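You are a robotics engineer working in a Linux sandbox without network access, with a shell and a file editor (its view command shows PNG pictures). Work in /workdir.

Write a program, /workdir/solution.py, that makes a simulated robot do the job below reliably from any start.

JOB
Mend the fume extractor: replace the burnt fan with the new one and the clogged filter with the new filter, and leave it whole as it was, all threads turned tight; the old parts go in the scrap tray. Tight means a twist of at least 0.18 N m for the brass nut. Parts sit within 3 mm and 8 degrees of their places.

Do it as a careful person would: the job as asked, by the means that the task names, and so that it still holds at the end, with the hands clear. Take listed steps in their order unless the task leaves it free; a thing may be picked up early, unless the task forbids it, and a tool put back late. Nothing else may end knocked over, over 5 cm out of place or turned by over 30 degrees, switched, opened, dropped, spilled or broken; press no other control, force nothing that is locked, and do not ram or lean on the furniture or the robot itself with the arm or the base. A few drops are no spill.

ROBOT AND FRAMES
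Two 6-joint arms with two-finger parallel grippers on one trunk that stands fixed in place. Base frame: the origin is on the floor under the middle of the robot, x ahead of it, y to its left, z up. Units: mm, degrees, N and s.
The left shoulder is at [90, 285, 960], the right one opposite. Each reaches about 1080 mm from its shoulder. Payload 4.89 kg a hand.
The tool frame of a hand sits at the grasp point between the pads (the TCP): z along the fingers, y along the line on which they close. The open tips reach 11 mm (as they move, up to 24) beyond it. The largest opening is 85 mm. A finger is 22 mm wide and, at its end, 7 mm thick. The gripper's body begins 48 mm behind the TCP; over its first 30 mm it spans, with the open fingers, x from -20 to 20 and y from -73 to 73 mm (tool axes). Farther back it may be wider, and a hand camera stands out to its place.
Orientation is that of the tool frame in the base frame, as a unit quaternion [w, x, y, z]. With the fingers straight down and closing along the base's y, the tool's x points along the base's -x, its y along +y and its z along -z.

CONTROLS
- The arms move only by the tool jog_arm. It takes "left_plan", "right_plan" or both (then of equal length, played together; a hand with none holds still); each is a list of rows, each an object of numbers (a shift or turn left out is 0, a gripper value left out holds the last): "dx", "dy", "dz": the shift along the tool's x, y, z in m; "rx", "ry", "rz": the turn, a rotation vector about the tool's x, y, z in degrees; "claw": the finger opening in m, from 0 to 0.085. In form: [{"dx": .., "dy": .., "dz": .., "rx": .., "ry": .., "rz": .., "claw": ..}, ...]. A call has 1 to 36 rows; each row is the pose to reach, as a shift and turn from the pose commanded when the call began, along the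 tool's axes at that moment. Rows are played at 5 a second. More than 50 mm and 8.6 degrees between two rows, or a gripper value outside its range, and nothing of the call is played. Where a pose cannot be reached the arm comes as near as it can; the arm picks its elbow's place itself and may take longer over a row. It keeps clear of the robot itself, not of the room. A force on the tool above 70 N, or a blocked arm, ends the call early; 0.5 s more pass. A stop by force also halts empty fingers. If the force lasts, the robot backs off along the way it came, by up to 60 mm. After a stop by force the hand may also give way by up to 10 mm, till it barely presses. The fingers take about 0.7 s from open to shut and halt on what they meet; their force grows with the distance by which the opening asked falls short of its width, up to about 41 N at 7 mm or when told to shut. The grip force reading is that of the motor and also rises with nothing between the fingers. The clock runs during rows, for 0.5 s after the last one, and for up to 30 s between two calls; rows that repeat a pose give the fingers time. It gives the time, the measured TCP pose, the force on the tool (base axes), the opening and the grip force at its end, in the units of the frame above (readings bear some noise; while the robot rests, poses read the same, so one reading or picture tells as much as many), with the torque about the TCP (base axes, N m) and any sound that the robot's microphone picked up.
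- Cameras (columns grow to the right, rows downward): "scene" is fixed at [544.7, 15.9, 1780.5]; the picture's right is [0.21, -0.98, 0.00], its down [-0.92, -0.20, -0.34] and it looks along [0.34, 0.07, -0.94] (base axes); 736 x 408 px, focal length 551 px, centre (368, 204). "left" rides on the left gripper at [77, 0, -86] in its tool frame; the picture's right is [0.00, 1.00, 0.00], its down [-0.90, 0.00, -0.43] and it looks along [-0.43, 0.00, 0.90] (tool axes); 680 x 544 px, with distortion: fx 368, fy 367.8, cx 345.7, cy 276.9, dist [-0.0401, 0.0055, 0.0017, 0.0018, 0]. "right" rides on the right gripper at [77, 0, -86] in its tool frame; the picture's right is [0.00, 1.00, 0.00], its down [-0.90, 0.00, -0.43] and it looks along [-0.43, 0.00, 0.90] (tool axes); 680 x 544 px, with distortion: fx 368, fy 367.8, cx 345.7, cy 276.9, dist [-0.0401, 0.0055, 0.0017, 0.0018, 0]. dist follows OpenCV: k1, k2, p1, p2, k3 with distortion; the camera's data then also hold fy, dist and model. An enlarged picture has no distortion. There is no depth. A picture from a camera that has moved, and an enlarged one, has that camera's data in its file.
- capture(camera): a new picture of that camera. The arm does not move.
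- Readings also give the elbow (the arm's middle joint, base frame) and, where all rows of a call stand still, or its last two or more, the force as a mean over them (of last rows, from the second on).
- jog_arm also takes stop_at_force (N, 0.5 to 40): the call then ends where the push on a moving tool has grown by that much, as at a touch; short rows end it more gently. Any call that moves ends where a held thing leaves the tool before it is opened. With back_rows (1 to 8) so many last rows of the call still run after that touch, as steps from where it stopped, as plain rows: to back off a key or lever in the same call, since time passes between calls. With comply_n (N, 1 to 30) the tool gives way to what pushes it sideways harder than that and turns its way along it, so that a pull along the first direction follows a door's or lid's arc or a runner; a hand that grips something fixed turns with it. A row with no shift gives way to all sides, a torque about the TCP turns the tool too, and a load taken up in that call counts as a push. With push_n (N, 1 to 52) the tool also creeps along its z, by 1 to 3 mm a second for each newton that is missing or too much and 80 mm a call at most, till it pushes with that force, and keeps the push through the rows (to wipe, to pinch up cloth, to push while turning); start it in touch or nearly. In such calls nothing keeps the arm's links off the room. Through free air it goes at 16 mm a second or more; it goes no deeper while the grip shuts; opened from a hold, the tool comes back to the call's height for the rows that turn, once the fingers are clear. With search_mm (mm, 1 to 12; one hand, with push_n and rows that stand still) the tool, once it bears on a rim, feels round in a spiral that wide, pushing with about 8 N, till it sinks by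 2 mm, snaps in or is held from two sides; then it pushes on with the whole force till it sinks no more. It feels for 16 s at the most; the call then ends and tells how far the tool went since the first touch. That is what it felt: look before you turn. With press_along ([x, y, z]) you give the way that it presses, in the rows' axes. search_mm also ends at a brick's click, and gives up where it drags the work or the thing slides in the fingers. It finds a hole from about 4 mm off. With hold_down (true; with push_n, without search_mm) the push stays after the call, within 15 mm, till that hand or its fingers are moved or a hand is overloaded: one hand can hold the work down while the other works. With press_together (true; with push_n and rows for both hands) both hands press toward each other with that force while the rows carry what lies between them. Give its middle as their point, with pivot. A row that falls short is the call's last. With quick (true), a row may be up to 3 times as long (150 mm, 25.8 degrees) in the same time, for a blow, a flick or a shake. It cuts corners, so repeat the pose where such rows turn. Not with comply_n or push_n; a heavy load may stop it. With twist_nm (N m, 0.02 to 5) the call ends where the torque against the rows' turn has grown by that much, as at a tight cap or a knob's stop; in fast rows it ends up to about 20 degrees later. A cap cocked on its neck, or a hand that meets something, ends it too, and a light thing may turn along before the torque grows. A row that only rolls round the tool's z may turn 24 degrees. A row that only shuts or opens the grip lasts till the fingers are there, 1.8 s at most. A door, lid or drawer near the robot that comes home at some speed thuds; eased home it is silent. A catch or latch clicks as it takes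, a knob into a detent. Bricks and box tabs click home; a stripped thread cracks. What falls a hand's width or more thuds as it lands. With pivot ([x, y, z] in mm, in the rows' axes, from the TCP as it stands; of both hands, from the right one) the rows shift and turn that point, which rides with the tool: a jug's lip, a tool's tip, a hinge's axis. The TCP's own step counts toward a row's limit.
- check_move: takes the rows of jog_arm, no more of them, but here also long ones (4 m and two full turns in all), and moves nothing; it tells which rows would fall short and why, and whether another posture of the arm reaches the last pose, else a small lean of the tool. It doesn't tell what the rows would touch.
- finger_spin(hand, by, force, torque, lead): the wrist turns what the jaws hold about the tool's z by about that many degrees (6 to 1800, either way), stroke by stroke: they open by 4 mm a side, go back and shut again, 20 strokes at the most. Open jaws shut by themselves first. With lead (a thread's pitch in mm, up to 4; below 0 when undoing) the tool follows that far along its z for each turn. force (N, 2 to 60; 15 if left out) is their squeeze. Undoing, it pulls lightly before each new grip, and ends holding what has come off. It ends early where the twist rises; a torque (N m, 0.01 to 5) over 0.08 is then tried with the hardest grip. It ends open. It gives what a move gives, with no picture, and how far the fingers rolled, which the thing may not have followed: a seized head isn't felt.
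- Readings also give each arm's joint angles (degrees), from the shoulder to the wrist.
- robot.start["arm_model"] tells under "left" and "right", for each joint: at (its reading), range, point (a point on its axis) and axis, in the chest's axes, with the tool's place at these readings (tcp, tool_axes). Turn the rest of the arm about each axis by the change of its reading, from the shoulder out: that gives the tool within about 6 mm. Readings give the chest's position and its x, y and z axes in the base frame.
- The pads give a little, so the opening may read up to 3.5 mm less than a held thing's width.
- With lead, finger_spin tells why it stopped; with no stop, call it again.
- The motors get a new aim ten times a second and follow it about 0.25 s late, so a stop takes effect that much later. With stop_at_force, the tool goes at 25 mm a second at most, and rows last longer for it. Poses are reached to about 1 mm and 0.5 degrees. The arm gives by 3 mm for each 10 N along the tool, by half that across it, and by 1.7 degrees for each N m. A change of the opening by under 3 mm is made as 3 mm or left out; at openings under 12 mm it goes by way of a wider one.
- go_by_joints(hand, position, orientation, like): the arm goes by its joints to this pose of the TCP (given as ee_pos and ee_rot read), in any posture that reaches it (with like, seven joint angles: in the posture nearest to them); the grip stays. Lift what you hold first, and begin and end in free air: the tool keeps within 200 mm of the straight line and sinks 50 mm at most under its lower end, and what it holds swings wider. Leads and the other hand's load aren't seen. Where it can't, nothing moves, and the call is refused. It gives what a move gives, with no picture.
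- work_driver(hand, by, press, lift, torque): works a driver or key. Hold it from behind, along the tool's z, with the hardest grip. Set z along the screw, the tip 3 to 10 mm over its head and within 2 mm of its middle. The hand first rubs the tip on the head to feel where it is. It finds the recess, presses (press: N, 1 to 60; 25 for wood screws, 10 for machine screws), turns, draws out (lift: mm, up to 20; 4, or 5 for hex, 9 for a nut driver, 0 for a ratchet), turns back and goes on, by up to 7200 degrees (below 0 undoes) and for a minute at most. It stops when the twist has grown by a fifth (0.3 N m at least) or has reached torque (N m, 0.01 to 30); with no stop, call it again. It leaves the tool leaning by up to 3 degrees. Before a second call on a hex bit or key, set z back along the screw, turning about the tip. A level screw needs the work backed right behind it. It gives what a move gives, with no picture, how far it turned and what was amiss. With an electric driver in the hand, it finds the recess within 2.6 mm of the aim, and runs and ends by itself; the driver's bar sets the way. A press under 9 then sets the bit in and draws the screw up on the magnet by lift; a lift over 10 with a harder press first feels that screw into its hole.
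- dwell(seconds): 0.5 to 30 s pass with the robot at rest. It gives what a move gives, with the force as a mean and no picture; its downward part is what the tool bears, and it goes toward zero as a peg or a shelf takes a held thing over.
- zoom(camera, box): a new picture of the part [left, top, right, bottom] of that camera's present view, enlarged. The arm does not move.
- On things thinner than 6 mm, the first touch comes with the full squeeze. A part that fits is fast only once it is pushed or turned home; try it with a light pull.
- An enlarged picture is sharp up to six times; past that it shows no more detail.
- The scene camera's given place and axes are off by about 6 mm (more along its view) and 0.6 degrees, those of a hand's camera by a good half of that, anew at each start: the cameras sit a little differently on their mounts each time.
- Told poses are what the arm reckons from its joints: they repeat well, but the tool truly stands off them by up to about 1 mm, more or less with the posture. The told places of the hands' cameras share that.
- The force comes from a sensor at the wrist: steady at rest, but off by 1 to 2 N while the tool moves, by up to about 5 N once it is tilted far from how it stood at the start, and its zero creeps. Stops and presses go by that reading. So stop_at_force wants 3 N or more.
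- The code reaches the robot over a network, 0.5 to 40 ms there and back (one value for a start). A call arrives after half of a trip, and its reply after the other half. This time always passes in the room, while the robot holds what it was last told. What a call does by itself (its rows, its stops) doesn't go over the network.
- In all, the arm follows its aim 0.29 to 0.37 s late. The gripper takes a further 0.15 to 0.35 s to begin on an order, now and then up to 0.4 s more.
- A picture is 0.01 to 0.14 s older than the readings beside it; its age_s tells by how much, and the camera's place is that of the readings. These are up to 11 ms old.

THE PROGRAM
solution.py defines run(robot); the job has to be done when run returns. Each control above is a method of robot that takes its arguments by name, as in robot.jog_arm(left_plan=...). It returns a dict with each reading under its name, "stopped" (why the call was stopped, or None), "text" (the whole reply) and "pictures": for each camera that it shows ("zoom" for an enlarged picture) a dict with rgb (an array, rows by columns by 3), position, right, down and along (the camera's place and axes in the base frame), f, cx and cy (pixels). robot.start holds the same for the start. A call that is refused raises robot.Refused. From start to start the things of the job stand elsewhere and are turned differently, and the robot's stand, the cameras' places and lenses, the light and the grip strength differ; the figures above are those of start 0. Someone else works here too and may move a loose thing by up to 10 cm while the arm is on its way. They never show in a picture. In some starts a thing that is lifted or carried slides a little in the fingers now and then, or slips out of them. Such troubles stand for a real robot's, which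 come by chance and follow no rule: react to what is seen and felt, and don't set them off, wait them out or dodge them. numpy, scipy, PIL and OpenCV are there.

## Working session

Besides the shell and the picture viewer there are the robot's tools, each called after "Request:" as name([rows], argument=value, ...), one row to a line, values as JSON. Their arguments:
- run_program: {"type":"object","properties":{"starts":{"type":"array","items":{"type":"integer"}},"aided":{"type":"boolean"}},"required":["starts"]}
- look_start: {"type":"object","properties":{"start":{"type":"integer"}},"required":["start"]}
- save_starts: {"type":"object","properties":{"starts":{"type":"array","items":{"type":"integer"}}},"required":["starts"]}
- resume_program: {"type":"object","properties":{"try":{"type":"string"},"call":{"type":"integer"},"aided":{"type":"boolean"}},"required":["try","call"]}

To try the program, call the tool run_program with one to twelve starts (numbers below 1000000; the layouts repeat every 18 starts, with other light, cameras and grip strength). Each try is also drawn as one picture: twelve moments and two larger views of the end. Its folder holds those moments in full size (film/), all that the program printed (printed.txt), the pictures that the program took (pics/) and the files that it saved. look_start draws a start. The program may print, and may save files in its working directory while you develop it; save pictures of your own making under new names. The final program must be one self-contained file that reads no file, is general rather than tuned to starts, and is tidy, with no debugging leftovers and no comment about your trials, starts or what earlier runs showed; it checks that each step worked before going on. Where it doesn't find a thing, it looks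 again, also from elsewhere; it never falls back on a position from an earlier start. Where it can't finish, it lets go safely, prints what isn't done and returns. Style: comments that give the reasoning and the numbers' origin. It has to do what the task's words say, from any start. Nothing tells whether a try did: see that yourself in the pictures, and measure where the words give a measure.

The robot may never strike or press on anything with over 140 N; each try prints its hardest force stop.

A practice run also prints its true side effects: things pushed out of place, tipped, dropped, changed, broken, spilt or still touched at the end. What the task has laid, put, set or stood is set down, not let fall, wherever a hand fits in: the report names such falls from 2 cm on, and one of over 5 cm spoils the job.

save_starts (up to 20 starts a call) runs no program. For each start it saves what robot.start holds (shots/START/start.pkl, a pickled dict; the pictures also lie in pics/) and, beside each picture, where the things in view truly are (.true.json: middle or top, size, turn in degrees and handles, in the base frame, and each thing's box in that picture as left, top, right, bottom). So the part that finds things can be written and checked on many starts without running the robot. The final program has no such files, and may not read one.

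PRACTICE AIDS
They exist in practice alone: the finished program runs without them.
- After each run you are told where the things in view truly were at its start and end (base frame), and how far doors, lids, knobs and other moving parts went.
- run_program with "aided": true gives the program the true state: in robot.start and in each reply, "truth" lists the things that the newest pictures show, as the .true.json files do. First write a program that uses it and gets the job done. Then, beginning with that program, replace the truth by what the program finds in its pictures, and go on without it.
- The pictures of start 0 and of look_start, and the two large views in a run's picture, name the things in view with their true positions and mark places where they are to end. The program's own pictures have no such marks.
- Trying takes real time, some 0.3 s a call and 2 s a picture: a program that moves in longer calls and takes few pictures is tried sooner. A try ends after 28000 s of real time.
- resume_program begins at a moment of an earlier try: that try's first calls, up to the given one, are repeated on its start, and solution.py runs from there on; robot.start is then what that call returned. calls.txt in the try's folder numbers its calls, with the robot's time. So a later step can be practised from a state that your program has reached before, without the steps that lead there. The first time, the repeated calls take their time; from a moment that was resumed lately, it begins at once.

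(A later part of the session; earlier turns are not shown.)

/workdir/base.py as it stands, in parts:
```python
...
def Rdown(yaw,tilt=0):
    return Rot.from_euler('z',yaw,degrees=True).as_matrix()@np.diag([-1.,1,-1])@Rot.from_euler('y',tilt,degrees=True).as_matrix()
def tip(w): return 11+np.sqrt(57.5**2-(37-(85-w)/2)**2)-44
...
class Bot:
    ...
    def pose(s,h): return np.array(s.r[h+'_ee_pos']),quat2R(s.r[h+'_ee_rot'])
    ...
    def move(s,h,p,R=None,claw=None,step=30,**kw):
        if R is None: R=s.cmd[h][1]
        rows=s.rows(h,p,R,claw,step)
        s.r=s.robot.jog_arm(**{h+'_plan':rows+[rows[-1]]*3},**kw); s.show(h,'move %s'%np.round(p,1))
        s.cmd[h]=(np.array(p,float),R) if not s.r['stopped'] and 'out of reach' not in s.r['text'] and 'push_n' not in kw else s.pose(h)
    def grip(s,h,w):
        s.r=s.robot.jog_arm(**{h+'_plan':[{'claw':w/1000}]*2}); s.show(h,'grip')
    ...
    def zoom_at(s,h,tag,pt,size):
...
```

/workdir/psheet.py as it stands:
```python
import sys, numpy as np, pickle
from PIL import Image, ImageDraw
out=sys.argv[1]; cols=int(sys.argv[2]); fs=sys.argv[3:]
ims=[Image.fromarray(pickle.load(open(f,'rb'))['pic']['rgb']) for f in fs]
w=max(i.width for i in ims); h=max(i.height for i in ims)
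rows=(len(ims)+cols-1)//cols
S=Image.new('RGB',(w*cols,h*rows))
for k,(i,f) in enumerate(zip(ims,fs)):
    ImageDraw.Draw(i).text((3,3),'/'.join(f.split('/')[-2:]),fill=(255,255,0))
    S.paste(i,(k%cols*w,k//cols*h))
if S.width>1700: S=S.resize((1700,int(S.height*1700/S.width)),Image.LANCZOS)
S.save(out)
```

Request:
run_program(starts=[0,2,3,5,6,7,8,11,13,14], aided=true)

```text
start 0: the program ran to its end; ended at 144 s after 78 calls; force stops 0; side effects: none; picture: runs/010_start0/film.png
truly, at the start (base frame, mm): new fan middle [777.0, 346.0, 772.0], turned -139.0 degrees; fan duct middle [867.0, 50.0, 825.0], turned -90.0 degrees; new filter middle [899.0, 231.0, 770.0], turned -99.0 degrees; intake grille middle [867.0, 50.0, 853.0], turned -90.0 degrees; brass nut middle [867.0, 95.0, 866.0], turned -90.0 degrees; brass nut middle [867.0, 5.0, 866.0], turned -90.0 degrees; burnt fan middle [867.0, 50.0, 808.0], turned -90.0 degrees; clogged filter middle [867.0, 50.0, 840.0], turned -90.0 degrees; scrap top [887.0, -220.0, 766.0], turned -90.0 degrees; blue press top middle [831.0, -443.0, 850.0], turned to 0.0 degrees (shut 0.0, open 20.0); gel bottle cap middle [831.0, -443.0, 836.0], turned 154.0 degrees; rechargeable battery middle [987.0, 301.0, 778.0], turned 21.0 degrees; circuit board middle [1005.0, 445.0, 757.0], turned -90.0 degrees; rechargeable battery middle [987.0, 265.0, 778.0], turned 58.0 degrees; hand gel bottle middle [831.0, -443.0, 794.0], turned 154.0 degrees; scrap tray middle [887.0, -220.0, 774.0], turned -90.0 degrees
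truly, at the end (base frame, mm): new fan middle [769.0, 220.0, 772.0], turned -139.0 degrees; fan duct middle [867.0, 50.0, 825.0], turned -90.0 degrees; new filter middle [921.0, 320.0, 770.0], turned -99.0 degrees; intake grille middle [867.0, 50.0, 853.0], turned -90.0 degrees; brass nut middle [867.0, 95.0, 866.0], turned -90.0 degrees; brass nut middle [867.0, 5.0, 866.0], turned -90.0 degrees; burnt fan middle [867.0, 50.0, 808.0], turned -90.0 degrees; clogged filter middle [867.0, 50.0, 840.0], turned -90.0 degrees; scrap top [887.0, -220.0, 766.0], turned -90.0 degrees; rechargeable battery middle [987.0, 301.0, 778.0], turned 21.0 degrees; rechargeable battery middle [987.0, 265.0, 778.0], turned 58.0 degrees; rechargeable battery middle [1023.0, 301.0, 778.0], turned -90.0 degrees; rechargeable battery middle [987.0, 229.0, 778.0], turned 95.0 degrees; rechargeable battery middle [1023.0, 265.0, 778.0], turned -53.0 degrees; battery rack middle [1005.0, 265.0, 761.0], turned -90.0 degrees; rechargeable battery middle [1023.0, 229.0, 778.0], turned -16.0 degrees
truly, parts that move: blue press top turns from 0 (shut) to 20 (open) degrees: 0 at the start, 0 to 0 on the way, 0 at the end
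MOVED LATE new filter [899.0, 231.0, 770.0] -99.0 -> [921.0, 320.0, 770.0] -99.0 0 t 95.3
   ! stopped in row 7 (left hand): the held thing left the tool; the commanded pose is now the measured one stopped in row 7 (left hand): the held thing left the tool; the commanded pose i
SLID 2 1 new fan dt 4.0 tool d [-101.2   97.1  118.3] [769.0, 220.0, 772.0] -139.0 -139.0 tilt 0 w 0.0
SLID 2 1 new filter dt 5.3 tool d [0.  0.  4.1] [757.0, 80.0, 885.0] -99.0 -99.0 tilt 0 w 56.2
SLID 2 2 new filter dt 8.6 tool d [0.2 1.  4.1] [920.0, 320.0, 885.0] -99.0 -99.0 tilt 0 w 56.2
grip force 40.9 t 144.3

start 2: the program ran to its end; ended at 173 s after 91 calls; force stops 0; side effects: none; picture: runs/010_start2/film.png
truly, at the start (base frame, mm): new fan middle [802.0, 176.0, 772.0], turned 106.0 degrees; fan duct middle [867.0, 50.0, 825.0], turned -90.0 degrees; new filter middle [917.0, 257.0, 770.0], turned -79.0 degrees; intake grille middle [867.0, 50.0, 853.0], turned -90.0 degrees; brass nut middle [867.0, 95.0, 866.0], turned -90.0 degrees; brass nut middle [867.0, 5.0, 866.0], turned -90.0 degrees; burnt fan middle [867.0, 50.0, 808.0], turned -90.0 degrees; clogged filter middle [867.0, 50.0, 840.0], turned -90.0 degrees; scrap top [887.0, -220.0, 766.0], turned -90.0 degrees
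truly, at the end (base frame, mm): new fan middle [802.0, 177.0, 772.0], turned 105.0 degrees; fan duct middle [867.0, 50.0, 825.0], turned -90.0 degrees; new filter middle [916.0, 257.0, 770.0], turned -79.0 degrees; intake grille middle [867.0, 50.0, 853.0], turned -90.0 degrees; brass nut middle [867.0, 95.0, 866.0], turned -90.0 degrees; brass nut middle [867.0, 5.0, 866.0], turned -90.0 degrees; burnt fan middle [867.0, 50.0, 808.0], turned -90.0 degrees; clogged filter middle [867.0, 50.0, 840.0], turned -90.0 degrees; scrap top [887.0, -220.0, 766.0], turned -90.0 degrees; rechargeable battery middle [987.0, 265.0, 778.0], turned 58.0 degrees; rechargeable battery middle [987.0, 229.0, 778.0], turned 95.0 degrees; rechargeable battery middle [987.0, 301.0, 778.0], turned 21.0 degrees; rechargeable battery middle [1023.0, 265.0, 778.0], turned -53.0 degrees; rechargeable battery middle [1023.0, 229.0, 778.0], turned -16.0 degrees; battery rack middle [1005.0, 265.0, 761.0], turned -90.0 degrees; rechargeable battery middle [1023.0, 301.0, 778.0], turned -90.0 degrees
truly, parts that move: blue press top turns from 0 (shut) to 20 (open) degrees: 0 at the start, 0 to 0 on the way, 0 at the end
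SLID 0 2 new filter dt 7.8 tool d [0.  0.  6.1] [917.0, 257.0, 883.0] -79.0 -79.0 tilt 0 w 56.1
SLID 2 1 new fan dt 4.0 tool d [1.  0.3 1.9] [756.0, 80.0, 888.0] 105.0 105.0 tilt 2 w 50.2
SLID 2 2 new fan dt 6.1 tool d [0.  0.  0.9] [802.0, 177.0, 889.0] 105.0 105.0 tilt 2 w 50.2
grip force 42.4 t 172.5

start 3: the program ran to its end; ended at 171 s after 91 calls; force stops 0; side effects: none; picture: runs/010_start3/film.png
truly, at the start (base frame, mm): new fan middle [809.0, 113.0, 772.0], turned -162.0 degrees; fan duct middle [817.0, -50.0, 825.0], turned -90.0 degrees; new filter middle [840.0, 274.0, 770.0], turned 57.0 degrees; intake grille middle [817.0, -50.0, 853.0], turned -90.0 degrees; brass nut middle [817.0, -5.0, 866.0], turned -90.0 degrees; brass nut middle [817.0, -95.0, 866.0], turned -90.0 degrees; burnt fan middle [817.0, -50.0, 808.0], turned -90.0 degrees; clogged filter middle [817.0, -50.0, 840.0], turned -90.0 degrees; scrap top [837.0, -320.0, 766.0], turned -90.0 degrees; blue press top middle [781.0, -543.0, 850.0], turned to 0.0 degrees (shut 0.0, open 20.0); gel bottle cap middle [781.0, -543.0, 836.0], turned 154.0 degrees; scrap tray middle [837.0, -320.0, 774.0], turned -90.0 degrees; hand gel bottle middle [781.0, -543.0, 794.0], turned 154.0 degrees
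truly, at the end (base frame, mm): new fan middle [810.0, 113.0, 772.0], turned -162.0 degrees; fan duct middle [817.0, -50.0, 825.0], turned -90.0 degrees; new filter middle [840.0, 273.0, 770.0], turned 57.0 degrees; intake grille middle [817.0, -50.0, 853.0], turned -90.0 degrees; brass nut middle [817.0, -5.0, 866.0], turned -90.0 degrees; brass nut middle [817.0, -95.0, 866.0], turned -90.0 degrees; burnt fan middle [817.0, -50.0, 808.0], turned -90.0 degrees; clogged filter middle [817.0, -50.0, 840.0], turned -90.0 degrees; scrap top [837.0, -320.0, 766.0], turned -90.0 degrees; rechargeable battery middle [937.0, 201.0, 778.0], turned 21.0 degrees; rechargeable battery middle [937.0, 165.0, 778.0], turned 58.0 degrees; circuit board middle [955.0, 345.0, 757.0], turned -90.0 degrees; rechargeable battery middle [973.0, 201.0, 778.0], turned -90.0 degrees; battery rack middle [955.0, 165.0, 761.0], turned -90.0 degrees; rechargeable battery middle [973.0, 165.0, 778.0], turned -53.0 degrees; rechargeable battery middle [937.0, 129.0, 778.0], turned 95.0 degrees
truly, parts that move: blue press top turns from 0 (shut) to 20 (open) degrees: 0 at the start, 0 to 0 on the way, 0 at the end
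grip force 34.9 t 171.4

start 5: the program ran to its end; ended at 164 s after 91 calls; force stops 0; side effects: none; picture: runs/010_start5/film.png
truly, at the start (base frame, mm): new fan middle [616.0, 80.0, 772.0], turned 22.0 degrees; fan duct middle [717.0, 0.0, 825.0], turned -90.0 degrees; new filter middle [613.0, 246.0, 770.0], turned 124.0 degrees; intake grille middle [717.0, 0.0, 853.0], turned -90.0 degrees; brass nut middle [717.0, 45.0, 866.0], turned -90.0 degrees; brass nut middle [717.0, -45.0, 866.0], turned -90.0 degrees; burnt fan middle [717.0, 0.0, 808.0], turned -90.0 degrees; clogged filter middle [717.0, 0.0, 840.0], turned -90.0 degrees; scrap top [737.0, -270.0, 766.0], turned -90.0 degrees; blue press top middle [681.0, -493.0, 850.0], turned to 0.0 degrees (shut 0.0, open 20.0); extractor case middle [717.0, 0.0, 816.0], turned -90.0 degrees; gel bottle cap middle [681.0, -493.0, 836.0], turned 154.0 degrees; project board middle [682.0, 0.0, 756.0], turned -90.0 degrees; scrap tray middle [737.0, -270.0, 774.0], turned -90.0 degrees
truly, at the end (base frame, mm): new fan middle [615.0, 79.0, 772.0], turned 22.0 degrees; fan duct middle [717.0, 0.0, 825.0], turned -90.0 degrees; new filter middle [613.0, 245.0, 770.0], turned 124.0 degrees; intake grille middle [717.0, 0.0, 853.0], turned -90.0 degrees; brass nut middle [717.0, 45.0, 866.0], turned -90.0 degrees; brass nut middle [717.0, -45.0, 866.0], turned -90.0 degrees; burnt fan middle [717.0, 0.0, 808.0], turned -90.0 degrees; clogged filter middle [717.0, 0.0, 840.0], turned -90.0 degrees; scrap top [737.0, -270.0, 766.0], turned -90.0 degrees; rechargeable battery middle [837.0, 251.0, 778.0], turned 21.0 degrees; rechargeable battery middle [837.0, 215.0, 778.0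], turned 58.0 degrees; rechargeable battery middle [837.0, 179.0, 778.0], turned 95.0 degrees; battery rack middle [855.0, 215.0, 761.0], turned -90.0 degrees; rechargeable battery middle [873.0, 251.0, 778.0], turned -90.0 degrees; rechargeable battery middle [873.0, 215.0, 778.0], turned -53.0 degrees; extractor case middle [717.0, 0.0, 816.0], turned -90.0 degrees
truly, parts that move: blue press top turns from 0 (shut) to 20 (open) degrees: 0 at the start, 0 to 0 on the way, 0 at the end
grip force 36.4 t 164.4

start 6: the program ran to its end; ended at 154 s after 88 calls; force stops 0; side effects: none; picture: runs/010_start6/film.png
truly, at the start (base frame, mm): new fan middle [551.0, -93.0, 772.0], turned 2.0 degrees; fan duct middle [667.0, -100.0, 825.0], turned -90.0 degrees; new filter middle [579.0, 83.0, 770.0], turned -97.0 degrees; intake grille middle [667.0, -100.0, 853.0], turned -90.0 degrees; brass nut middle [667.0, -55.0, 866.0], turned -90.0 degrees; brass nut middle [667.0, -145.0, 866.0], turned -90.0 degrees; burnt fan middle [667.0, -100.0, 808.0], turned -90.0 degrees; clogged filter middle [667.0, -100.0, 840.0], turned -90.0 degrees; scrap top [687.0, -370.0, 766.0], turned -90.0 degrees; blue press top middle [631.0, -593.0, 850.0], turned to 0.0 degrees (shut 0.0, open 20.0); gel bottle cap middle [631.0, -593.0, 836.0], turned 154.0 degrees; scrap tray middle [687.0, -370.0, 774.0], turned -90.0 degrees; hand gel bottle middle [631.0, -593.0, 794.0], turned 154.0 degrees; extractor case middle [667.0, -100.0, 816.0], turned -90.0 degrees; project board middle [632.0, -100.0, 756.0], turned -90.0 degrees; rechargeable battery middle [787.0, 79.0, 778.0], turned 95.0 degrees
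truly, at the end (base frame, mm): new fan middle [555.0, -76.0, 772.0], turned 2.0 degrees; fan duct middle [667.0, -100.0, 825.0], turned -90.0 degrees; new filter middle [579.0, 83.0, 770.0], turned -97.0 degrees; intake grille middle [667.0, -100.0, 853.0], turned -90.0 degrees; brass nut middle [667.0, -55.0, 866.0], turned -90.0 degrees; brass nut middle [667.0, -145.0, 866.0], turned -90.0 degrees; burnt fan middle [667.0, -100.0, 808.0], turned -90.0 degrees; clogged filter middle [667.0, -100.0, 840.0], turned -90.0 degrees; scrap top [687.0, -370.0, 766.0], turned -90.0 degrees; extractor case middle [667.0, -100.0, 816.0], turned -90.0 degrees; project board middle [632.0, -100.0, 756.0], turned -90.0 degrees; rechargeable battery middle [787.0, 79.0, 778.0], turned 95.0 degrees; rechargeable battery middle [787.0, 115.0, 778.0], turned 58.0 degrees; rechargeable battery middle [787.0, 151.0, 778.0], turned 21.0 degrees; battery rack middle [805.0, 115.0, 761.0], turned -90.0 degrees; rechargeable battery middle [823.0, 79.0, 778.0], turned -16.0 degrees
truly, parts that move: blue press top turns from 0 (shut) to 20 (open) degrees: 0 at the start, 0 to 0 on the way, 0 at the end
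   ! stopped in row 4 (left hand): the held thing left the tool; the commanded pose is now the measured one stopped in row 4 (left hand): the held thing left the tool; the commanded pose i
SLID 2 1 new fan dt 3.0 tool d [  1.7  -5.5 117.9] [555.0, -76.0, 772.0] 2.0 2.0 tilt 0 w 38.6
grip force 34.7 t 153.6

start 7: the program ran to its end; ended at 165 s after 91 calls; force stops 0; side effects: none; picture: runs/010_start7/film.png
truly, at the start (base frame, mm): new fan middle [608.0, 82.0, 772.0], turned -133.0 degrees; fan duct middle [717.0, 0.0, 825.0], turned -90.0 degrees; new filter middle [676.0, 264.0, 770.0], turned -88.0 degrees; intake grille middle [717.0, 0.0, 853.0], turned -90.0 degrees; brass nut middle [717.0, 45.0, 866.0], turned -90.0 degrees; brass nut middle [717.0, -45.0, 866.0], turned -90.0 degrees; burnt fan middle [717.0, 0.0, 808.0], turned -90.0 degrees; clogged filter middle [717.0, 0.0, 840.0], turned -90.0 degrees; scrap top [737.0, -270.0, 766.0], turned -90.0 degrees; scrap tray middle [737.0, -270.0, 774.0], turned -90.0 degrees; extractor case middle [717.0, 0.0, 816.0], turned -90.0 degrees; project board middle [682.0, 0.0, 756.0], turned -90.0 degrees; blue press top middle [681.0, -493.0, 850.0], turned to 0.0 degrees (shut 0.0, open 20.0); gel bottle cap middle [681.0, -493.0, 836.0], turned 154.0 degrees; rechargeable battery middle [837.0, 179.0, 778.0], turned 95.0 degrees; rechargeable battery middle [837.0, 215.0, 778.0], turned 58.0 degrees
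truly, at the end (base frame, mm): new fan middle [609.0, 83.0, 772.0], turned -133.0 degrees; fan duct middle [717.0, 0.0, 825.0], turned -90.0 degrees; new filter middle [676.0, 264.0, 770.0], turned -88.0 degrees; intake grille middle [717.0, 0.0, 853.0], turned -90.0 degrees; brass nut middle [717.0, 45.0, 866.0], turned -90.0 degrees; brass nut middle [717.0, -45.0, 866.0], turned -90.0 degrees; burnt fan middle [717.0, 0.0, 808.0], turned -90.0 degrees; clogged filter middle [717.0, 0.0, 840.0], turned -90.0 degrees; scrap top [737.0, -270.0, 766.0], turned -90.0 degrees; rechargeable battery middle [837.0, 251.0, 778.0], turned 21.0 degrees; rechargeable battery middle [837.0, 215.0, 778.0], turned 58.0 degrees; rechargeable battery middle [837.0, 179.0, 778.0], turned 95.0 degrees; battery rack middle [855.0, 215.0, 761.0], turned -90.0 degrees; rechargeable battery middle [873.0, 251.0, 778.0], turned -90.0 degrees; rechargeable battery middle [873.0, 215.0, 778.0], turned -53.0 degrees; rechargeable battery middle [873.0, 179.0, 778.0], turned -16.0 degrees
truly, parts that move: blue press top turns from 0 (shut) to 20 (open) degrees: 0 at the start, 0 to 0 on the way, 0 at the end
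grip force 42.6 t 165.2

start 8: the program ran to its end; ended at 154 s after 81 calls; force stops 0; side effects: none; picture: runs/010_start8/film.png
truly, at the start (base frame, mm): new fan middle [726.0, 160.0, 772.0], turned -17.0 degrees; fan duct middle [767.0, -50.0, 825.0], turned -90.0 degrees; new filter middle [652.0, -12.0, 770.0], turned -103.0 degrees; intake grille middle [767.0, -50.0, 853.0], turned -90.0 degrees; brass nut middle [767.0, -5.0, 866.0], turned -90.0 degrees; brass nut middle [767.0, -95.0, 866.0], turned -90.0 degrees; burnt fan middle [767.0, -50.0, 808.0], turned -90.0 degrees; clogged filter middle [767.0, -50.0, 840.0], turned -90.0 degrees; scrap top [787.0, -320.0, 766.0], turned -90.0 degrees; blue press top middle [731.0, -543.0, 850.0], turned to 0.0 degrees (shut 0.0, open 20.0); gel bottle cap middle [731.0, -543.0, 836.0], turned 154.0 degrees; scrap tray middle [787.0, -320.0, 774.0], turned -90.0 degrees; hand gel bottle middle [731.0, -543.0, 794.0], turned 154.0 degrees; extractor case middle [767.0, -50.0, 816.0], turned -90.0 degrees; project board middle [732.0, -50.0, 756.0], turned -90.0 degrees
truly, at the end (base frame, mm): new fan middle [727.0, 160.0, 772.0], turned -17.0 degrees; fan duct middle [767.0, -50.0, 825.0], turned -90.0 degrees; new filter middle [654.0, -63.0, 770.0], turned -104.0 degrees; intake grille middle [767.0, -50.0, 853.0], turned -90.0 degrees; brass nut middle [767.0, -5.0, 866.0], turned -90.0 degrees; brass nut middle [767.0, -95.0, 866.0], turned -90.0 degrees; burnt fan middle [767.0, -50.0, 808.0], turned -90.0 degrees; clogged filter middle [767.0, -50.0, 840.0], turned -90.0 degrees; scrap top [787.0, -320.0, 766.0], turned -90.0 degrees; extractor case middle [767.0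, -50.0, 816.0], turned -90.0 degrees; project board middle [732.0, -50.0, 756.0], turned -90.0 degrees; scrap tray middle [787.0, -320.0, 774.0], turned -90.0 degrees; rechargeable battery middle [923.0, 129.0, 778.0], turned -16.0 degrees; blue press top middle [731.0, -543.0, 850.0], turned to 0.0 degrees (shut 0.0, open 20.0); gel bottle cap middle [731.0, -543.0, 836.0], turned 154.0 degrees; large steel washer middle [978.0, -152.0, 752.0], turned -90.0 degrees
truly, parts that move: blue press top turns from 0 (shut) to 20 (open) degrees: 0 at the start, 0 to 0 on the way, 0 at the end
SLID 0 2 new fan dt 7.5 tool d [0.  0.  5.9] [726.0, 160.0, 884.0] -17.0 -17.0 tilt 0 w 49.9
MOVED LATE new filter [651.0, -12.0, 770.0] -103.0 -> [654.0, -63.0, 770.0] -104.0 0 t 96.0
grip force 34.5 t 154.4

start 11: the program ran to its end; ended at 177 s after 91 calls; force stops 0; side effects: none; picture: runs/010_start11/film.png
truly, at the start (base frame, mm): new fan middle [817.0, 140.0, 772.0], turned 61.0 degrees; fan duct middle [817.0, -50.0, 825.0], turned -90.0 degrees; new filter middle [817.0, 261.0, 770.0], turned 90.0 degrees; intake grille middle [817.0, -50.0, 853.0], turned -90.0 degrees; brass nut middle [817.0, -5.0, 866.0], turned -90.0 degrees; brass nut middle [817.0, -95.0, 866.0], turned -90.0 degrees; burnt fan middle [817.0, -50.0, 808.0], turned -90.0 degrees; clogged filter middle [817.0, -50.0, 840.0], turned -90.0 degrees; scrap top [837.0, -320.0, 766.0], turned -90.0 degrees; gel bottle cap middle [781.0, -543.0, 836.0], turned 154.0 degrees; scrap tray middle [837.0, -320.0, 774.0], turned -90.0 degrees; project board middle [782.0, -50.0, 756.0], turned -90.0 degrees; extractor case middle [817.0, -50.0, 816.0], turned -90.0 degrees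; hand gel bottle middle [781.0, -543.0, 794.0], turned 154.0 degrees
truly, at the end (base frame, mm): new fan middle [817.0, 140.0, 772.0], turned 61.0 degrees; fan duct middle [817.0, -50.0, 825.0], turned -90.0 degrees; new filter middle [816.0, 260.0, 770.0], turned 90.0 degrees; intake grille middle [817.0, -50.0, 853.0], turned -90.0 degrees; brass nut middle [817.0, -5.0, 866.0], turned -90.0 degrees; brass nut middle [817.0, -95.0, 866.0], turned -90.0 degrees; burnt fan middle [817.0, -50.0, 808.0], turned -90.0 degrees; clogged filter middle [817.0, -50.0, 840.0], turned -90.0 degrees; scrap top [837.0, -320.0, 766.0], turned -90.0 degrees; rechargeable battery middle [937.0, 201.0, 778.0], turned 21.0 degrees; rechargeable battery middle [937.0, 165.0, 778.0], turned 58.0 degrees; rechargeable battery middle [973.0, 201.0, 778.0], turned -90.0 degrees; circuit board middle [955.0, 345.0, 757.0], turned -90.0 degrees; rechargeable battery middle [937.0, 129.0, 778.0], turned 95.0 degrees; battery rack middle [955.0, 165.0, 761.0], turned -90.0 degrees; rechargeable battery middle [973.0, 165.0, 778.0], turned -53.0 degrees
grip force 32.5 t 176.6

start 13: the program ran to its end; ended at 147 s after 81 calls; force stops 0; side effects: none; picture: runs/010_start13/film.png
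truly, at the start (base frame, mm): new fan middle [552.0, 236.0, 772.0], turned -43.0 degrees; fan duct middle [667.0, 100.0, 825.0], turned -90.0 degrees; new filter middle [676.0, 280.0, 770.0], turned -29.0 degrees; intake grille middle [667.0, 100.0, 853.0], turned -90.0 degrees; brass nut middle [667.0, 145.0, 866.0], turned -90.0 degrees; brass nut middle [667.0, 55.0, 866.0], turned -90.0 degrees; burnt fan middle [667.0, 100.0, 808.0], turned -90.0 degrees; clogged filter middle [667.0, 100.0, 840.0], turned -90.0 degrees; scrap top [687.0, -170.0, 766.0], turned -90.0 degrees; rechargeable battery middle [787.0, 351.0, 778.0], turned 21.0 degrees; rechargeable battery middle [787.0, 315.0, 778.0], turned 58.0 degrees; rechargeable battery middle [823.0, 351.0, 778.0], turned -90.0 degrees; scrap tray middle [687.0, -170.0, 774.0], turned -90.0 degrees; rechargeable battery middle [787.0, 279.0, 778.0], turned 95.0 degrees; rechargeable battery middle [823.0, 315.0, 778.0], turned -53.0 degrees; circuit board middle [805.0, 495.0, 757.0], turned -90.0 degrees
truly, at the end (base frame, mm): new fan middle [561.0, 172.0, 772.0], turned -33.0 degrees; fan duct middle [667.0, 100.0, 825.0], turned -90.0 degrees; new filter middle [676.0, 278.0, 770.0], turned -29.0 degrees; intake grille middle [667.0, 100.0, 853.0], turned -90.0 degrees; brass nut middle [667.0, 145.0, 866.0], turned -90.0 degrees; brass nut middle [667.0, 55.0, 866.0], turned -90.0 degrees; burnt fan middle [667.0, 100.0, 808.0], turned -90.0 degrees; clogged filter middle [667.0, 100.0, 840.0], turned -90.0 degrees; scrap top [687.0, -170.0, 766.0], turned -90.0 degrees; rechargeable battery middle [787.0, 279.0, 778.0], turned 95.0 degrees; rechargeable battery middle [787.0, 351.0, 778.0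], turned 21.0 degrees; rechargeable battery middle [823.0, 279.0, 778.0], turned -16.0 degrees; battery rack middle [805.0, 315.0, 761.0], turned -90.0 degrees; rechargeable battery middle [823.0, 315.0, 778.0], turned -53.0 degrees; rechargeable battery middle [823.0, 351.0, 778.0], turned -90.0 degrees; extractor case middle [667.0, 100.0, 816.0], turned -90.0 degrees
truly, parts that move: blue press top turns from 0 (shut) to 20 (open) degrees: 0 at the start, 0 to 0 on the way, 0 at the end
MOVED LATE new fan [552.0, 235.0, 772.0] -43.0 -> [560.0, 173.0, 772.0] -33.0 0 t 65.5
grip force 43.9 t 146.8

start 14: the program ran to its end; ended at 159 s after 91 calls; force stops 0; side effects: none; picture: runs/010_start14/film.png
truly, at the start (base frame, mm): new fan middle [688.0, 188.0, 772.0], turned 36.0 degrees; fan duct middle [817.0, 100.0, 825.0], turned -90.0 degrees; new filter middle [784.0, 270.0, 770.0], turned -112.0 degrees; intake grille middle [817.0, 100.0, 853.0], turned -90.0 degrees; brass nut middle [817.0, 145.0, 866.0], turned -90.0 degrees; brass nut middle [817.0, 55.0, 866.0], turned -90.0 degrees; burnt fan middle [817.0, 100.0, 808.0], turned -90.0 degrees; clogged filter middle [817.0, 100.0, 840.0], turned -90.0 degrees; scrap top [837.0, -170.0, 766.0], turned -90.0 degrees; rechargeable battery middle [937.0, 351.0, 778.0], turned 21.0 degrees; rechargeable battery middle [937.0, 315.0, 778.0], turned 58.0 degrees; rechargeable battery middle [937.0, 279.0, 778.0], turned 95.0 degrees; rechargeable battery middle [973.0, 351.0, 778.0], turned -90.0 degrees; extractor case middle [817.0, 100.0, 816.0], turned -90.0 degrees; rechargeable battery middle [973.0, 315.0, 778.0], turned -53.0 degrees; battery rack middle [955.0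, 315.0, 761.0], turned -90.0 degrees
truly, at the end (base frame, mm): new fan middle [688.0, 188.0, 772.0], turned 36.0 degrees; fan duct middle [817.0, 100.0, 825.0], turned -90.0 degrees; new filter middle [783.0, 270.0, 770.0], turned -112.0 degrees; intake grille middle [817.0, 100.0, 853.0], turned -90.0 degrees; brass nut middle [817.0, 145.0, 866.0], turned -90.0 degrees; brass nut middle [817.0, 55.0, 866.0], turned -90.0 degrees; clogged filter middle [817.0, 100.0, 840.0], turned -90.0 degrees; scrap top [837.0, -170.0, 766.0], turned -90.0 degrees; rechargeable battery middle [937.0, 279.0, 778.0], turned 95.0 degrees; rechargeable battery middle [937.0, 315.0, 778.0], turned 58.0 degrees; extractor case middle [817.0, 100.0, 816.0], turned -90.0 degrees; rechargeable battery middle [937.0, 351.0, 778.0], turned 21.0 degrees; project board middle [782.0, 100.0, 756.0], turned -90.0 degrees; battery rack middle [955.0, 315.0, 761.0], turned -90.0 degrees; rechargeable battery middle [973.0, 279.0, 778.0], turned -16.0 degrees; rechargeable battery middle [973.0, 315.0, 778.0], turned -53.0 degrees
truly, parts that move: blue press top turns from 0 (shut) to 20 (open) degrees: 0 at the start, 0 to 0 on the way, 0 at the end
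SLID 0 2 new filter dt 6.9 tool d [0.  0.  6.1] [784.0, 270.0, 883.0] -112.0 -112.0 tilt 0 w 56.0
grip force 41.5 t 158.7
```

```bash
cd /workdir
sed -n '50,60p' runs/005_start1/calls.txt; cat base.py - > solution.py <<'EOF'
def run(robot):
    b=Bot(robot)
    b.sceneA=np.array([[0,0,0]])
    import pickle
    S=robot.capture(camera='scene')['pictures']['scene']
    A=np.array([S['right'],S['down'],S['along']]); b.sceneA=A
    b.move('right',[560,-420,1100],Rdown(0))
    h='left'
    b.move(h,[600,-100,950],Rdown(-36))
    for w in (85,62,34,0):
        b.grip(h,w); b.move(h,[600,-100,950]); b.zoom_at('scene','gripper%d'%w,[600,-100,990],330); 
        d=pickle.load(open('snap_%02d_gripper%d.pkl'%(b.n-1,w),'rb')); d['pose']=b.pose(h); d['w']=b.r['left_gripper_width']; pickle.dump(d,open('snap_%02d_gripper%d.pkl'%(b.n-1,w),'wb'))
    b.grip(h,62)
    b.move(h,[600,-100,900],Rdown(-126)); b.zoom_at('scene','side',[600,-100,990],480)
    d=pickle.load(open('snap_%02d_side.pkl'%(b.n-1),'rb')); d['pose']=b.pose(h); d['w']=62; pickle.dump(d,open('snap_%02d_side.pkl'%(b.n-1),'wb'))
    def show(name,src,zt,w,yaw,dst,zd):
        b.move(h,[*src,905],Rdown(yaw),claw=w+12)
        b.move(h,[*src,zt+tip(w)],step=10,stop_at_force=8)
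        b.grip(h,0)
        b.move(h,[*src,905],step=10)
        b.move(h,[650,-100,950],Rdown(-90))
        R=Rot.from_euler('x',-100,degrees=True).as_matrix()@Rdown(-90)
        b.move(h,[600,-200,980],R)
        b.zoom_at('scene','under_'+name,[600,-220,980],220 if w>52 else 150)
        b.move(h,[650,-100,950],Rdown(-90))
        b.move(h,[*dst,905]); b.move(h,[*dst,zd+tip(w)-5],step=8,stop_at_force=5); b.grip(h,w+12); b.move(h,[*dst,905])
    show('nut',[710,-90],765,26,0,[700,-90],765)
    show('grille',[817,-50],850,56,-90,[700,20],764)
    show('fan',[706,200],766,50,-42,[700,130],766)
    show('filter',[827,155],766,56,-58,[780,300],766)
    show('clogged',[817,-50],836,56,-90,[700,260],766)
    show('duct',[817,-50],821,56,-90,[840,150],765)
EOF
```

```text
50 458.2 s jog_arm
51 459.7 s jog_arm
52 461.2 s jog_arm
53 463.3 s jog_arm
54 467.2 s jog_arm
55 467.2 s capture
56 467.3 s zoom
57 470.6 s jog_arm
58 473.0 s jog_arm
59 473.0 s capture
60 475.7 s jog_arm
```

Request:
resume_program(try="005_start1", call=53, aided=true)

```text
start 1: the program ran to its end; ended at 716 s after 90 calls; force stops 0; side effects: none; picture: runs/011_start1/film.png
truly, at the start (base frame, mm): new fan middle [706.0, 200.0, 772.0], turned -132.0 degrees; fan duct middle [817.0, -50.0, 825.0], turned -90.0 degrees; new filter middle [827.0, 155.0, 770.0], turned 122.0 degrees; intake grille middle [817.0, -50.0, 853.0], turned -90.0 degrees; brass nut middle [817.0, -5.0, 866.0], turned -90.0 degrees; brass nut middle [817.0, -95.0, 866.0], turned -90.0 degrees; burnt fan middle [817.0, -50.0, 808.0], turned -90.0 degrees; clogged filter middle [817.0, -50.0, 840.0], turned -90.0 degrees; scrap top [837.0, -320.0, 766.0], turned -90.0 degrees
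truly, at the end (base frame, mm): new fan middle [700.0, 130.0, 772.0], turned 180.0 degrees; fan duct middle [841.0, 149.0, 769.0], turned -90.0 degrees; new filter middle [780.0, 300.0, 770.0], turned 90.0 degrees; intake grille middle [701.0, 19.0, 767.0], turned -90.0 degrees; brass nut middle [701.0, -89.0, 769.0], turned 178.0 degrees; brass nut middle [710.0, -139.0, 769.0], turned -91.0 degrees; burnt fan middle [817.0, -50.0, 808.0], turned -90.0 degrees; clogged filter middle [700.0, 259.0, 770.0], turned -90.0 degrees; scrap top [837.0, -320.0, 766.0], turned -90.0 degrees; rechargeable battery middle [937.0, 165.0, 778.0], turned 58.0 degrees; rechargeable battery middle [937.0, 129.0, 778.0], turned 95.0 degrees; rechargeable battery middle [937.0, 201.0, 778.0], turned 21.0 degrees; rechargeable battery middle [973.0, 165.0, 778.0], turned -53.0 degrees; battery rack middle [955.0, 165.0, 761.0], turned -90.0 degrees; rechargeable battery middle [973.0, 129.0, 778.0], turned -16.0 degrees; rechargeable battery middle [973.0, 201.0, 778.0], turned -90.0 degrees
truly, parts that move: blue press top turns from 0 (shut) to 20 (open) degrees: 0 at the start, 0 to 0 on the way, 0 at the end
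el 58.3  []
move [ 600 -200  980] l t 661.4 [ 599.8 -199.6  981. ] yaw -89.9 z-ax [  0.1 -56.4] F [-3.8, -2.5, 0.7] M [0.14, -0.03, 0.55] w 56.1 42.9 el 62.9  []
move [ 650 -100  950] l t 665.7 [649.7 -99.7 951.2] yaw -90.2 z-ax [-0.  -0.3] F [-1.7, -0.4, -1.2] M [0.06, -0.26, 0.02] w 56.1 42.3 el 58.6  []
move [700 260 905] l t 669.6 [700.  260.2 905. ] yaw -90.1 z-ax [0.  0.2] F [-0.9, -0.1, -1.6] M [0.0, -0.14, 0.01] w 56.1 42.3 el 90.2  []
move [700.  260.  780.9] l t 675.4 [700.2 259.9 787.3] yaw -90.1 z-ax [0.  0.2] F [-0.7, -0.5, 0.2] M [0.05, -0.11, 0.01] w 56.1 42.4 el 95.3 stopped in row 17 (left hand): the force []
grip l t 676.9 [700.2 260.  787.3] yaw -90.1 z-ax [0.  0.2] F [-1.1, 0.2, -1.0] M [-0.03, -0.14, 0.01] w 67.7 0.1 el 95.3  []
move [700 260 905] l t 679.0 [700.1 259.7 904.9] yaw -90.1 z-ax [0.  0.2] F [-1.5, 0.1, -1.4] M [-0.03, -0.22, -0.01] w 67.7 0.2 el 90.1  []
move [817 -50 905] l t 682.7 [817.4 -49.3 905. ] yaw -90.1 z-ax [-0.1  0.1] F [-0.7, 1.7, -0.3] M [-0.24, -0.1, 0.02] w 67.7 0.2 el 20.9  []
move [817.  -50.  840.9] l t 686.5 [816.3 -49.9 840.8] yaw -90.1 z-ax [-0.1  0.1] F [-1.0, 1.0, -1.5] M [-0.14, -0.16, 0.03] w 67.7 0.0 el 29.3  []
grip l t 688.7 [816.3 -49.9 841.1] yaw -90.1 z-ax [0.  0.2] F [-0.9, 0.9, -1.3] M [-0.14, -0.16, 0.03] w 56.1 42.8 el 29.3  []
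move [817 -50 905] l t 691.4 [817.  -50.2 905. ] yaw -90.1 z-ax [-0.1  0.1] F [-0.9, 0.2, -2.4] M [-0.03, -0.13, 0.01] w 56.1 42.5 el 20.9  []
move [ 650 -100  950] l t 694.1 [650.4 -99.1 950.6] yaw -90.1 z-ax [0.  0.2] F [-0.9, 0.2, -1.0] M [-0.05, -0.12, 0.01] w 56.1 42.6 el 58.1  []
move [ 600 -200  980] l t 698.5 [ 600.2 -199.7  980.6] yaw -90.1 z-ax [ -0.1 -56.4] F [-3.7, -1.9, -0.6] M [-0.04, -0.03, 0.55] w 56.1 42.3 el 62.7  []
move [ 650 -100  950] l t 702.8 [650.1 -99.2 951. ] yaw -90.3 z-ax [-0.1  0.1] F [-1.2, 0.5, -1.0] M [-0.06, -0.17, 0.02] w 56.1 43.3 el 58.2  []
move [840 150 905] l t 706.3 [840.2 150.2 905. ] yaw -90.3 z-ax [-0.1 -0.1] F [-0.5, 0.3, -0.9] M [-0.04, -0.07, 0.03] w 56.1 42.7 el 50.5  []
move [840.  150.  779.9] l t 712.1 [840.2 150.1 784.7] yaw -90.3 z-ax [-0.  -0.2] F [0.0, 0.3, 0.1] M [-0.08, -0.06, 0.01] w 56.1 42.9 el 57.1 stopped in row 17 (left hand): the force []
grip l t 713.8 [840.2 150.  784.7] yaw -90.3 z-ax [-0.1 -0.1] F [-0.4, 0.7, -0.3] M [-0.1, -0.07, 0.02] w 67.7 0.2 el 57.1  []
move [840 150 905] l t 716.1 [840.4 149.7 905. ] yaw -90.3 z-ax [-0.1 -0.1] F [-0.6, 1.0, -1.5] M [-0.14, -0.1, 0.01] w 67.7 0.1 el 50.5  []
```

```bash
cd /workdir; d=$(ls -d runs/* | tail -1); echo $d; grep -c "out of reach" $d/printed.txt; python3 psheet.py view/a.png 2 $d/*under*;  python3 psheet.py view/b.png 2 $d/*gripper62* $d/*gripper34* $d/*gripper0* $d/*side*
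```

```text
runs/011_start1
0
```

View /workdir/view/a.png

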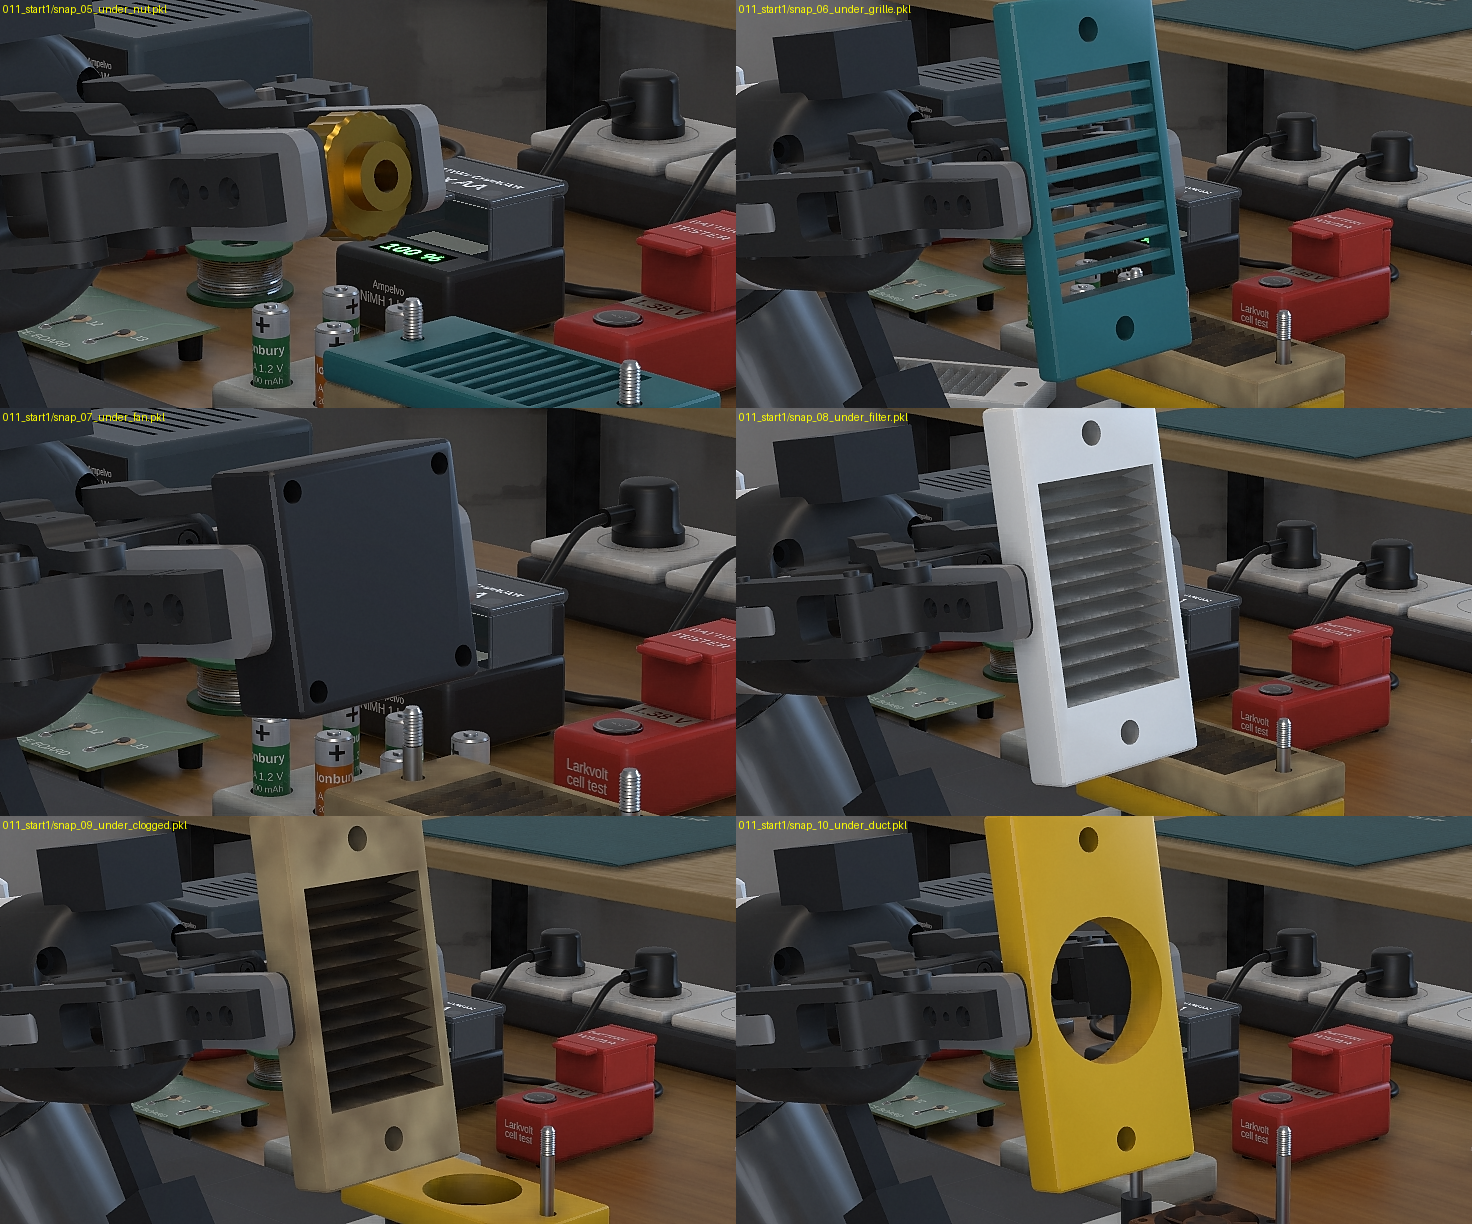

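```bash
cd /workdir
cat > /tmp/g.py <<'EOF'
import pickle,glob,numpy as np,cv2
from PIL import Image
outs=[]
for f,ax in (('gripper62',1),('gripper34',1),('gripper85',1),('side',0)):
    d=pickle.load(open(glob.glob(f'runs/011_start1/*{f}.pkl')[0],'rb')); pic=d['pic']; p,R=d['pose']
    s=3; U=np.arange(-120*s,120*s)/s; V=np.arange(-110*s,40*s)/s
    if ax==0: V=np.arange(-200*s,40*s)/s*1.0
    uu,vv=np.meshgrid(U,V); P=np.zeros(uu.shape+(3,)); P[...,ax]=uu; P[...,2]=vv
    q=(P@R.T+p-pic['position'])@np.array([pic['right'],pic['down'],pic['along']]).T
    im=cv2.remap(pic['rgb'],(pic['cx']+pic['f']*q[...,0]/q[...,2]).astype('f4'),(pic['cy']+pic['f']*q[...,1]/q[...,2]).astype('f4'),1)
    im=(255*(im/255)**0.6).astype('u1')
    for k in range(-120,120,20):
        cv2.line(im,((k+120)*s,0),((k+120)*s,1000),(255,0,0) if k==0 else (255,255,0),1); cv2.putText(im,str(k),((k+120)*s,10),0,0.35,(0,0,255))
    for k in range(-200,40,20):
        y=int((k-V[0])*s); cv2.line(im,(0,y),(1000,y),(255,0,0) if k==0 else (255,255,0),1); cv2.putText(im,str(k),(0,y),0,0.35,(0,0,255))
    outs.append(im)
L=np.vstack(outs[:2]); Rr=np.vstack([outs[3],np.zeros((L.shape[0]-outs[3].shape[0],720,3),'u1')])
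Image.fromarray(np.hstack([L,Rr])).save('view/b.png')
EOF
python3 /tmp/g.py
```

```text
(no output)
```

View /workdir/view/b.png

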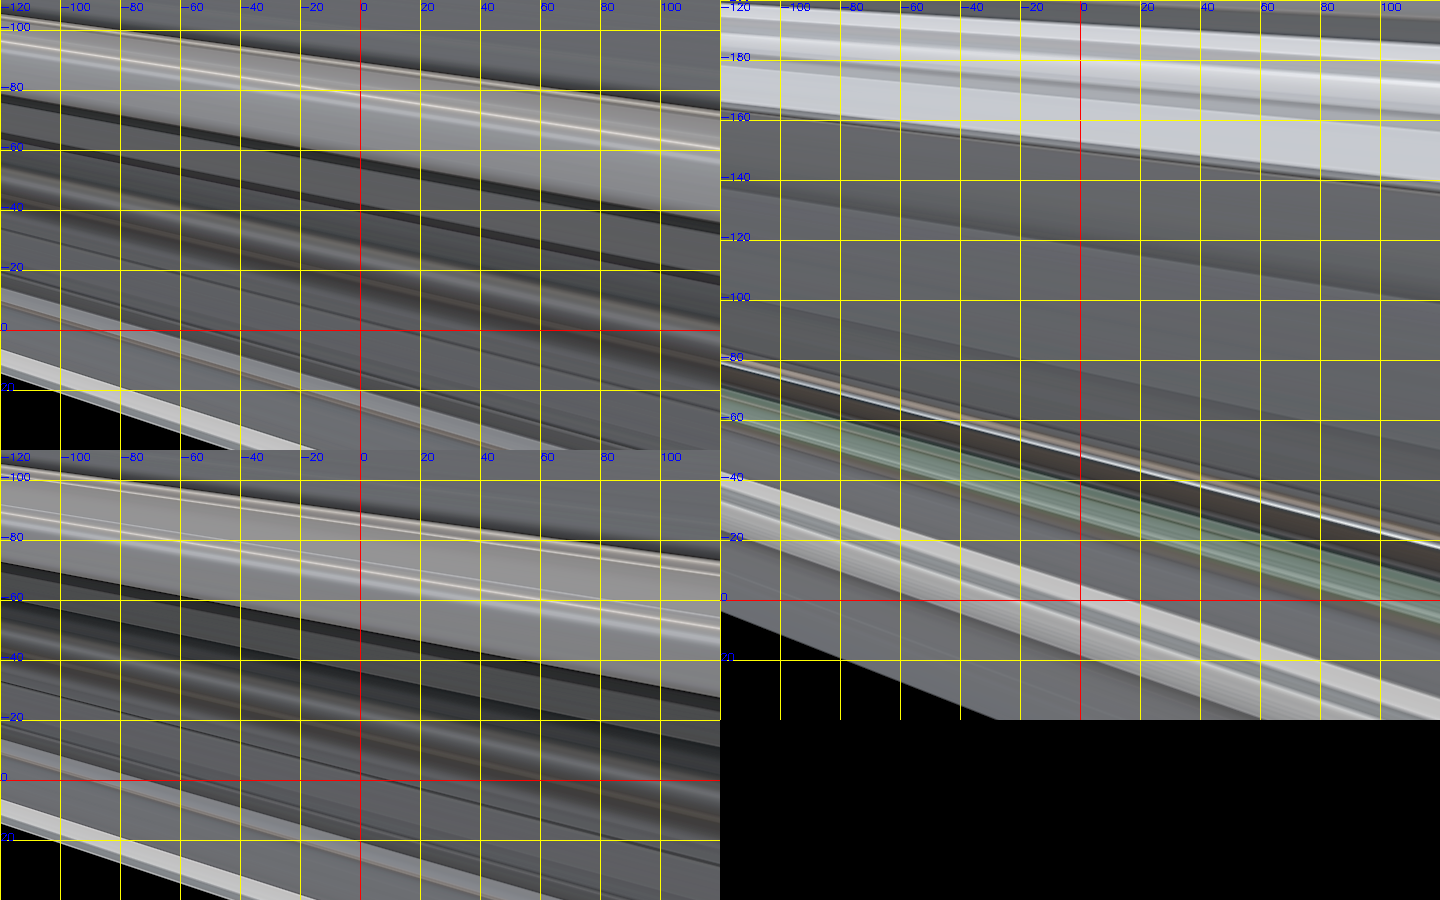

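```bash
cd /workdir; cat > /tmp/g.py <<'EOF'
import pickle,glob,numpy as np,cv2
from PIL import Image
outs=[]
for f,ax in (('side',1),('gripper0',0)):
    d=pickle.load(open(glob.glob(f'runs/011_start1/*{f}.pkl')[0],'rb')); pic=d['pic']; p,R=d['pose']
    s=3; U=np.arange(-120*s,120*s)/s; V=np.arange(-160*s,40*s)/s
    uu,vv=np.meshgrid(U,V); P=np.zeros(uu.shape+(3,)); P[...,ax]=uu; P[...,2]=vv
    q=(P@R.T+p-pic['position'])@np.array([pic['right'],pic['down'],pic['along']]).T
    im=cv2.remap(pic['rgb'],(pic['cx']+pic['f']*q[...,0]/q[...,2]).astype('f4'),(pic['cy']+pic['f']*q[...,1]/q[...,2]).astype('f4'),1)
    im=(255*(im/255)**0.6).astype('u1')
    for k in range(-120,120,20):
        im[::4,(k+120)*s]=(255,0,0) if k==0 else (255,255,0); cv2.putText(im,str(k),((k+120)*s,10),0,0.35,(0,0,255))
    for k in range(-160,40,20):
        y=int((k-V[0])*s); im[y,::4]=(255,0,0) if k==0 else (255,255,0); cv2.putText(im,str(k),(0,y),0,0.35,(0,0,255))
    outs.append(im)
Image.fromarray(np.hstack(outs)).save('view/b.png')
EOF
python3 /tmp/g.py
```

```text
(no output)
```

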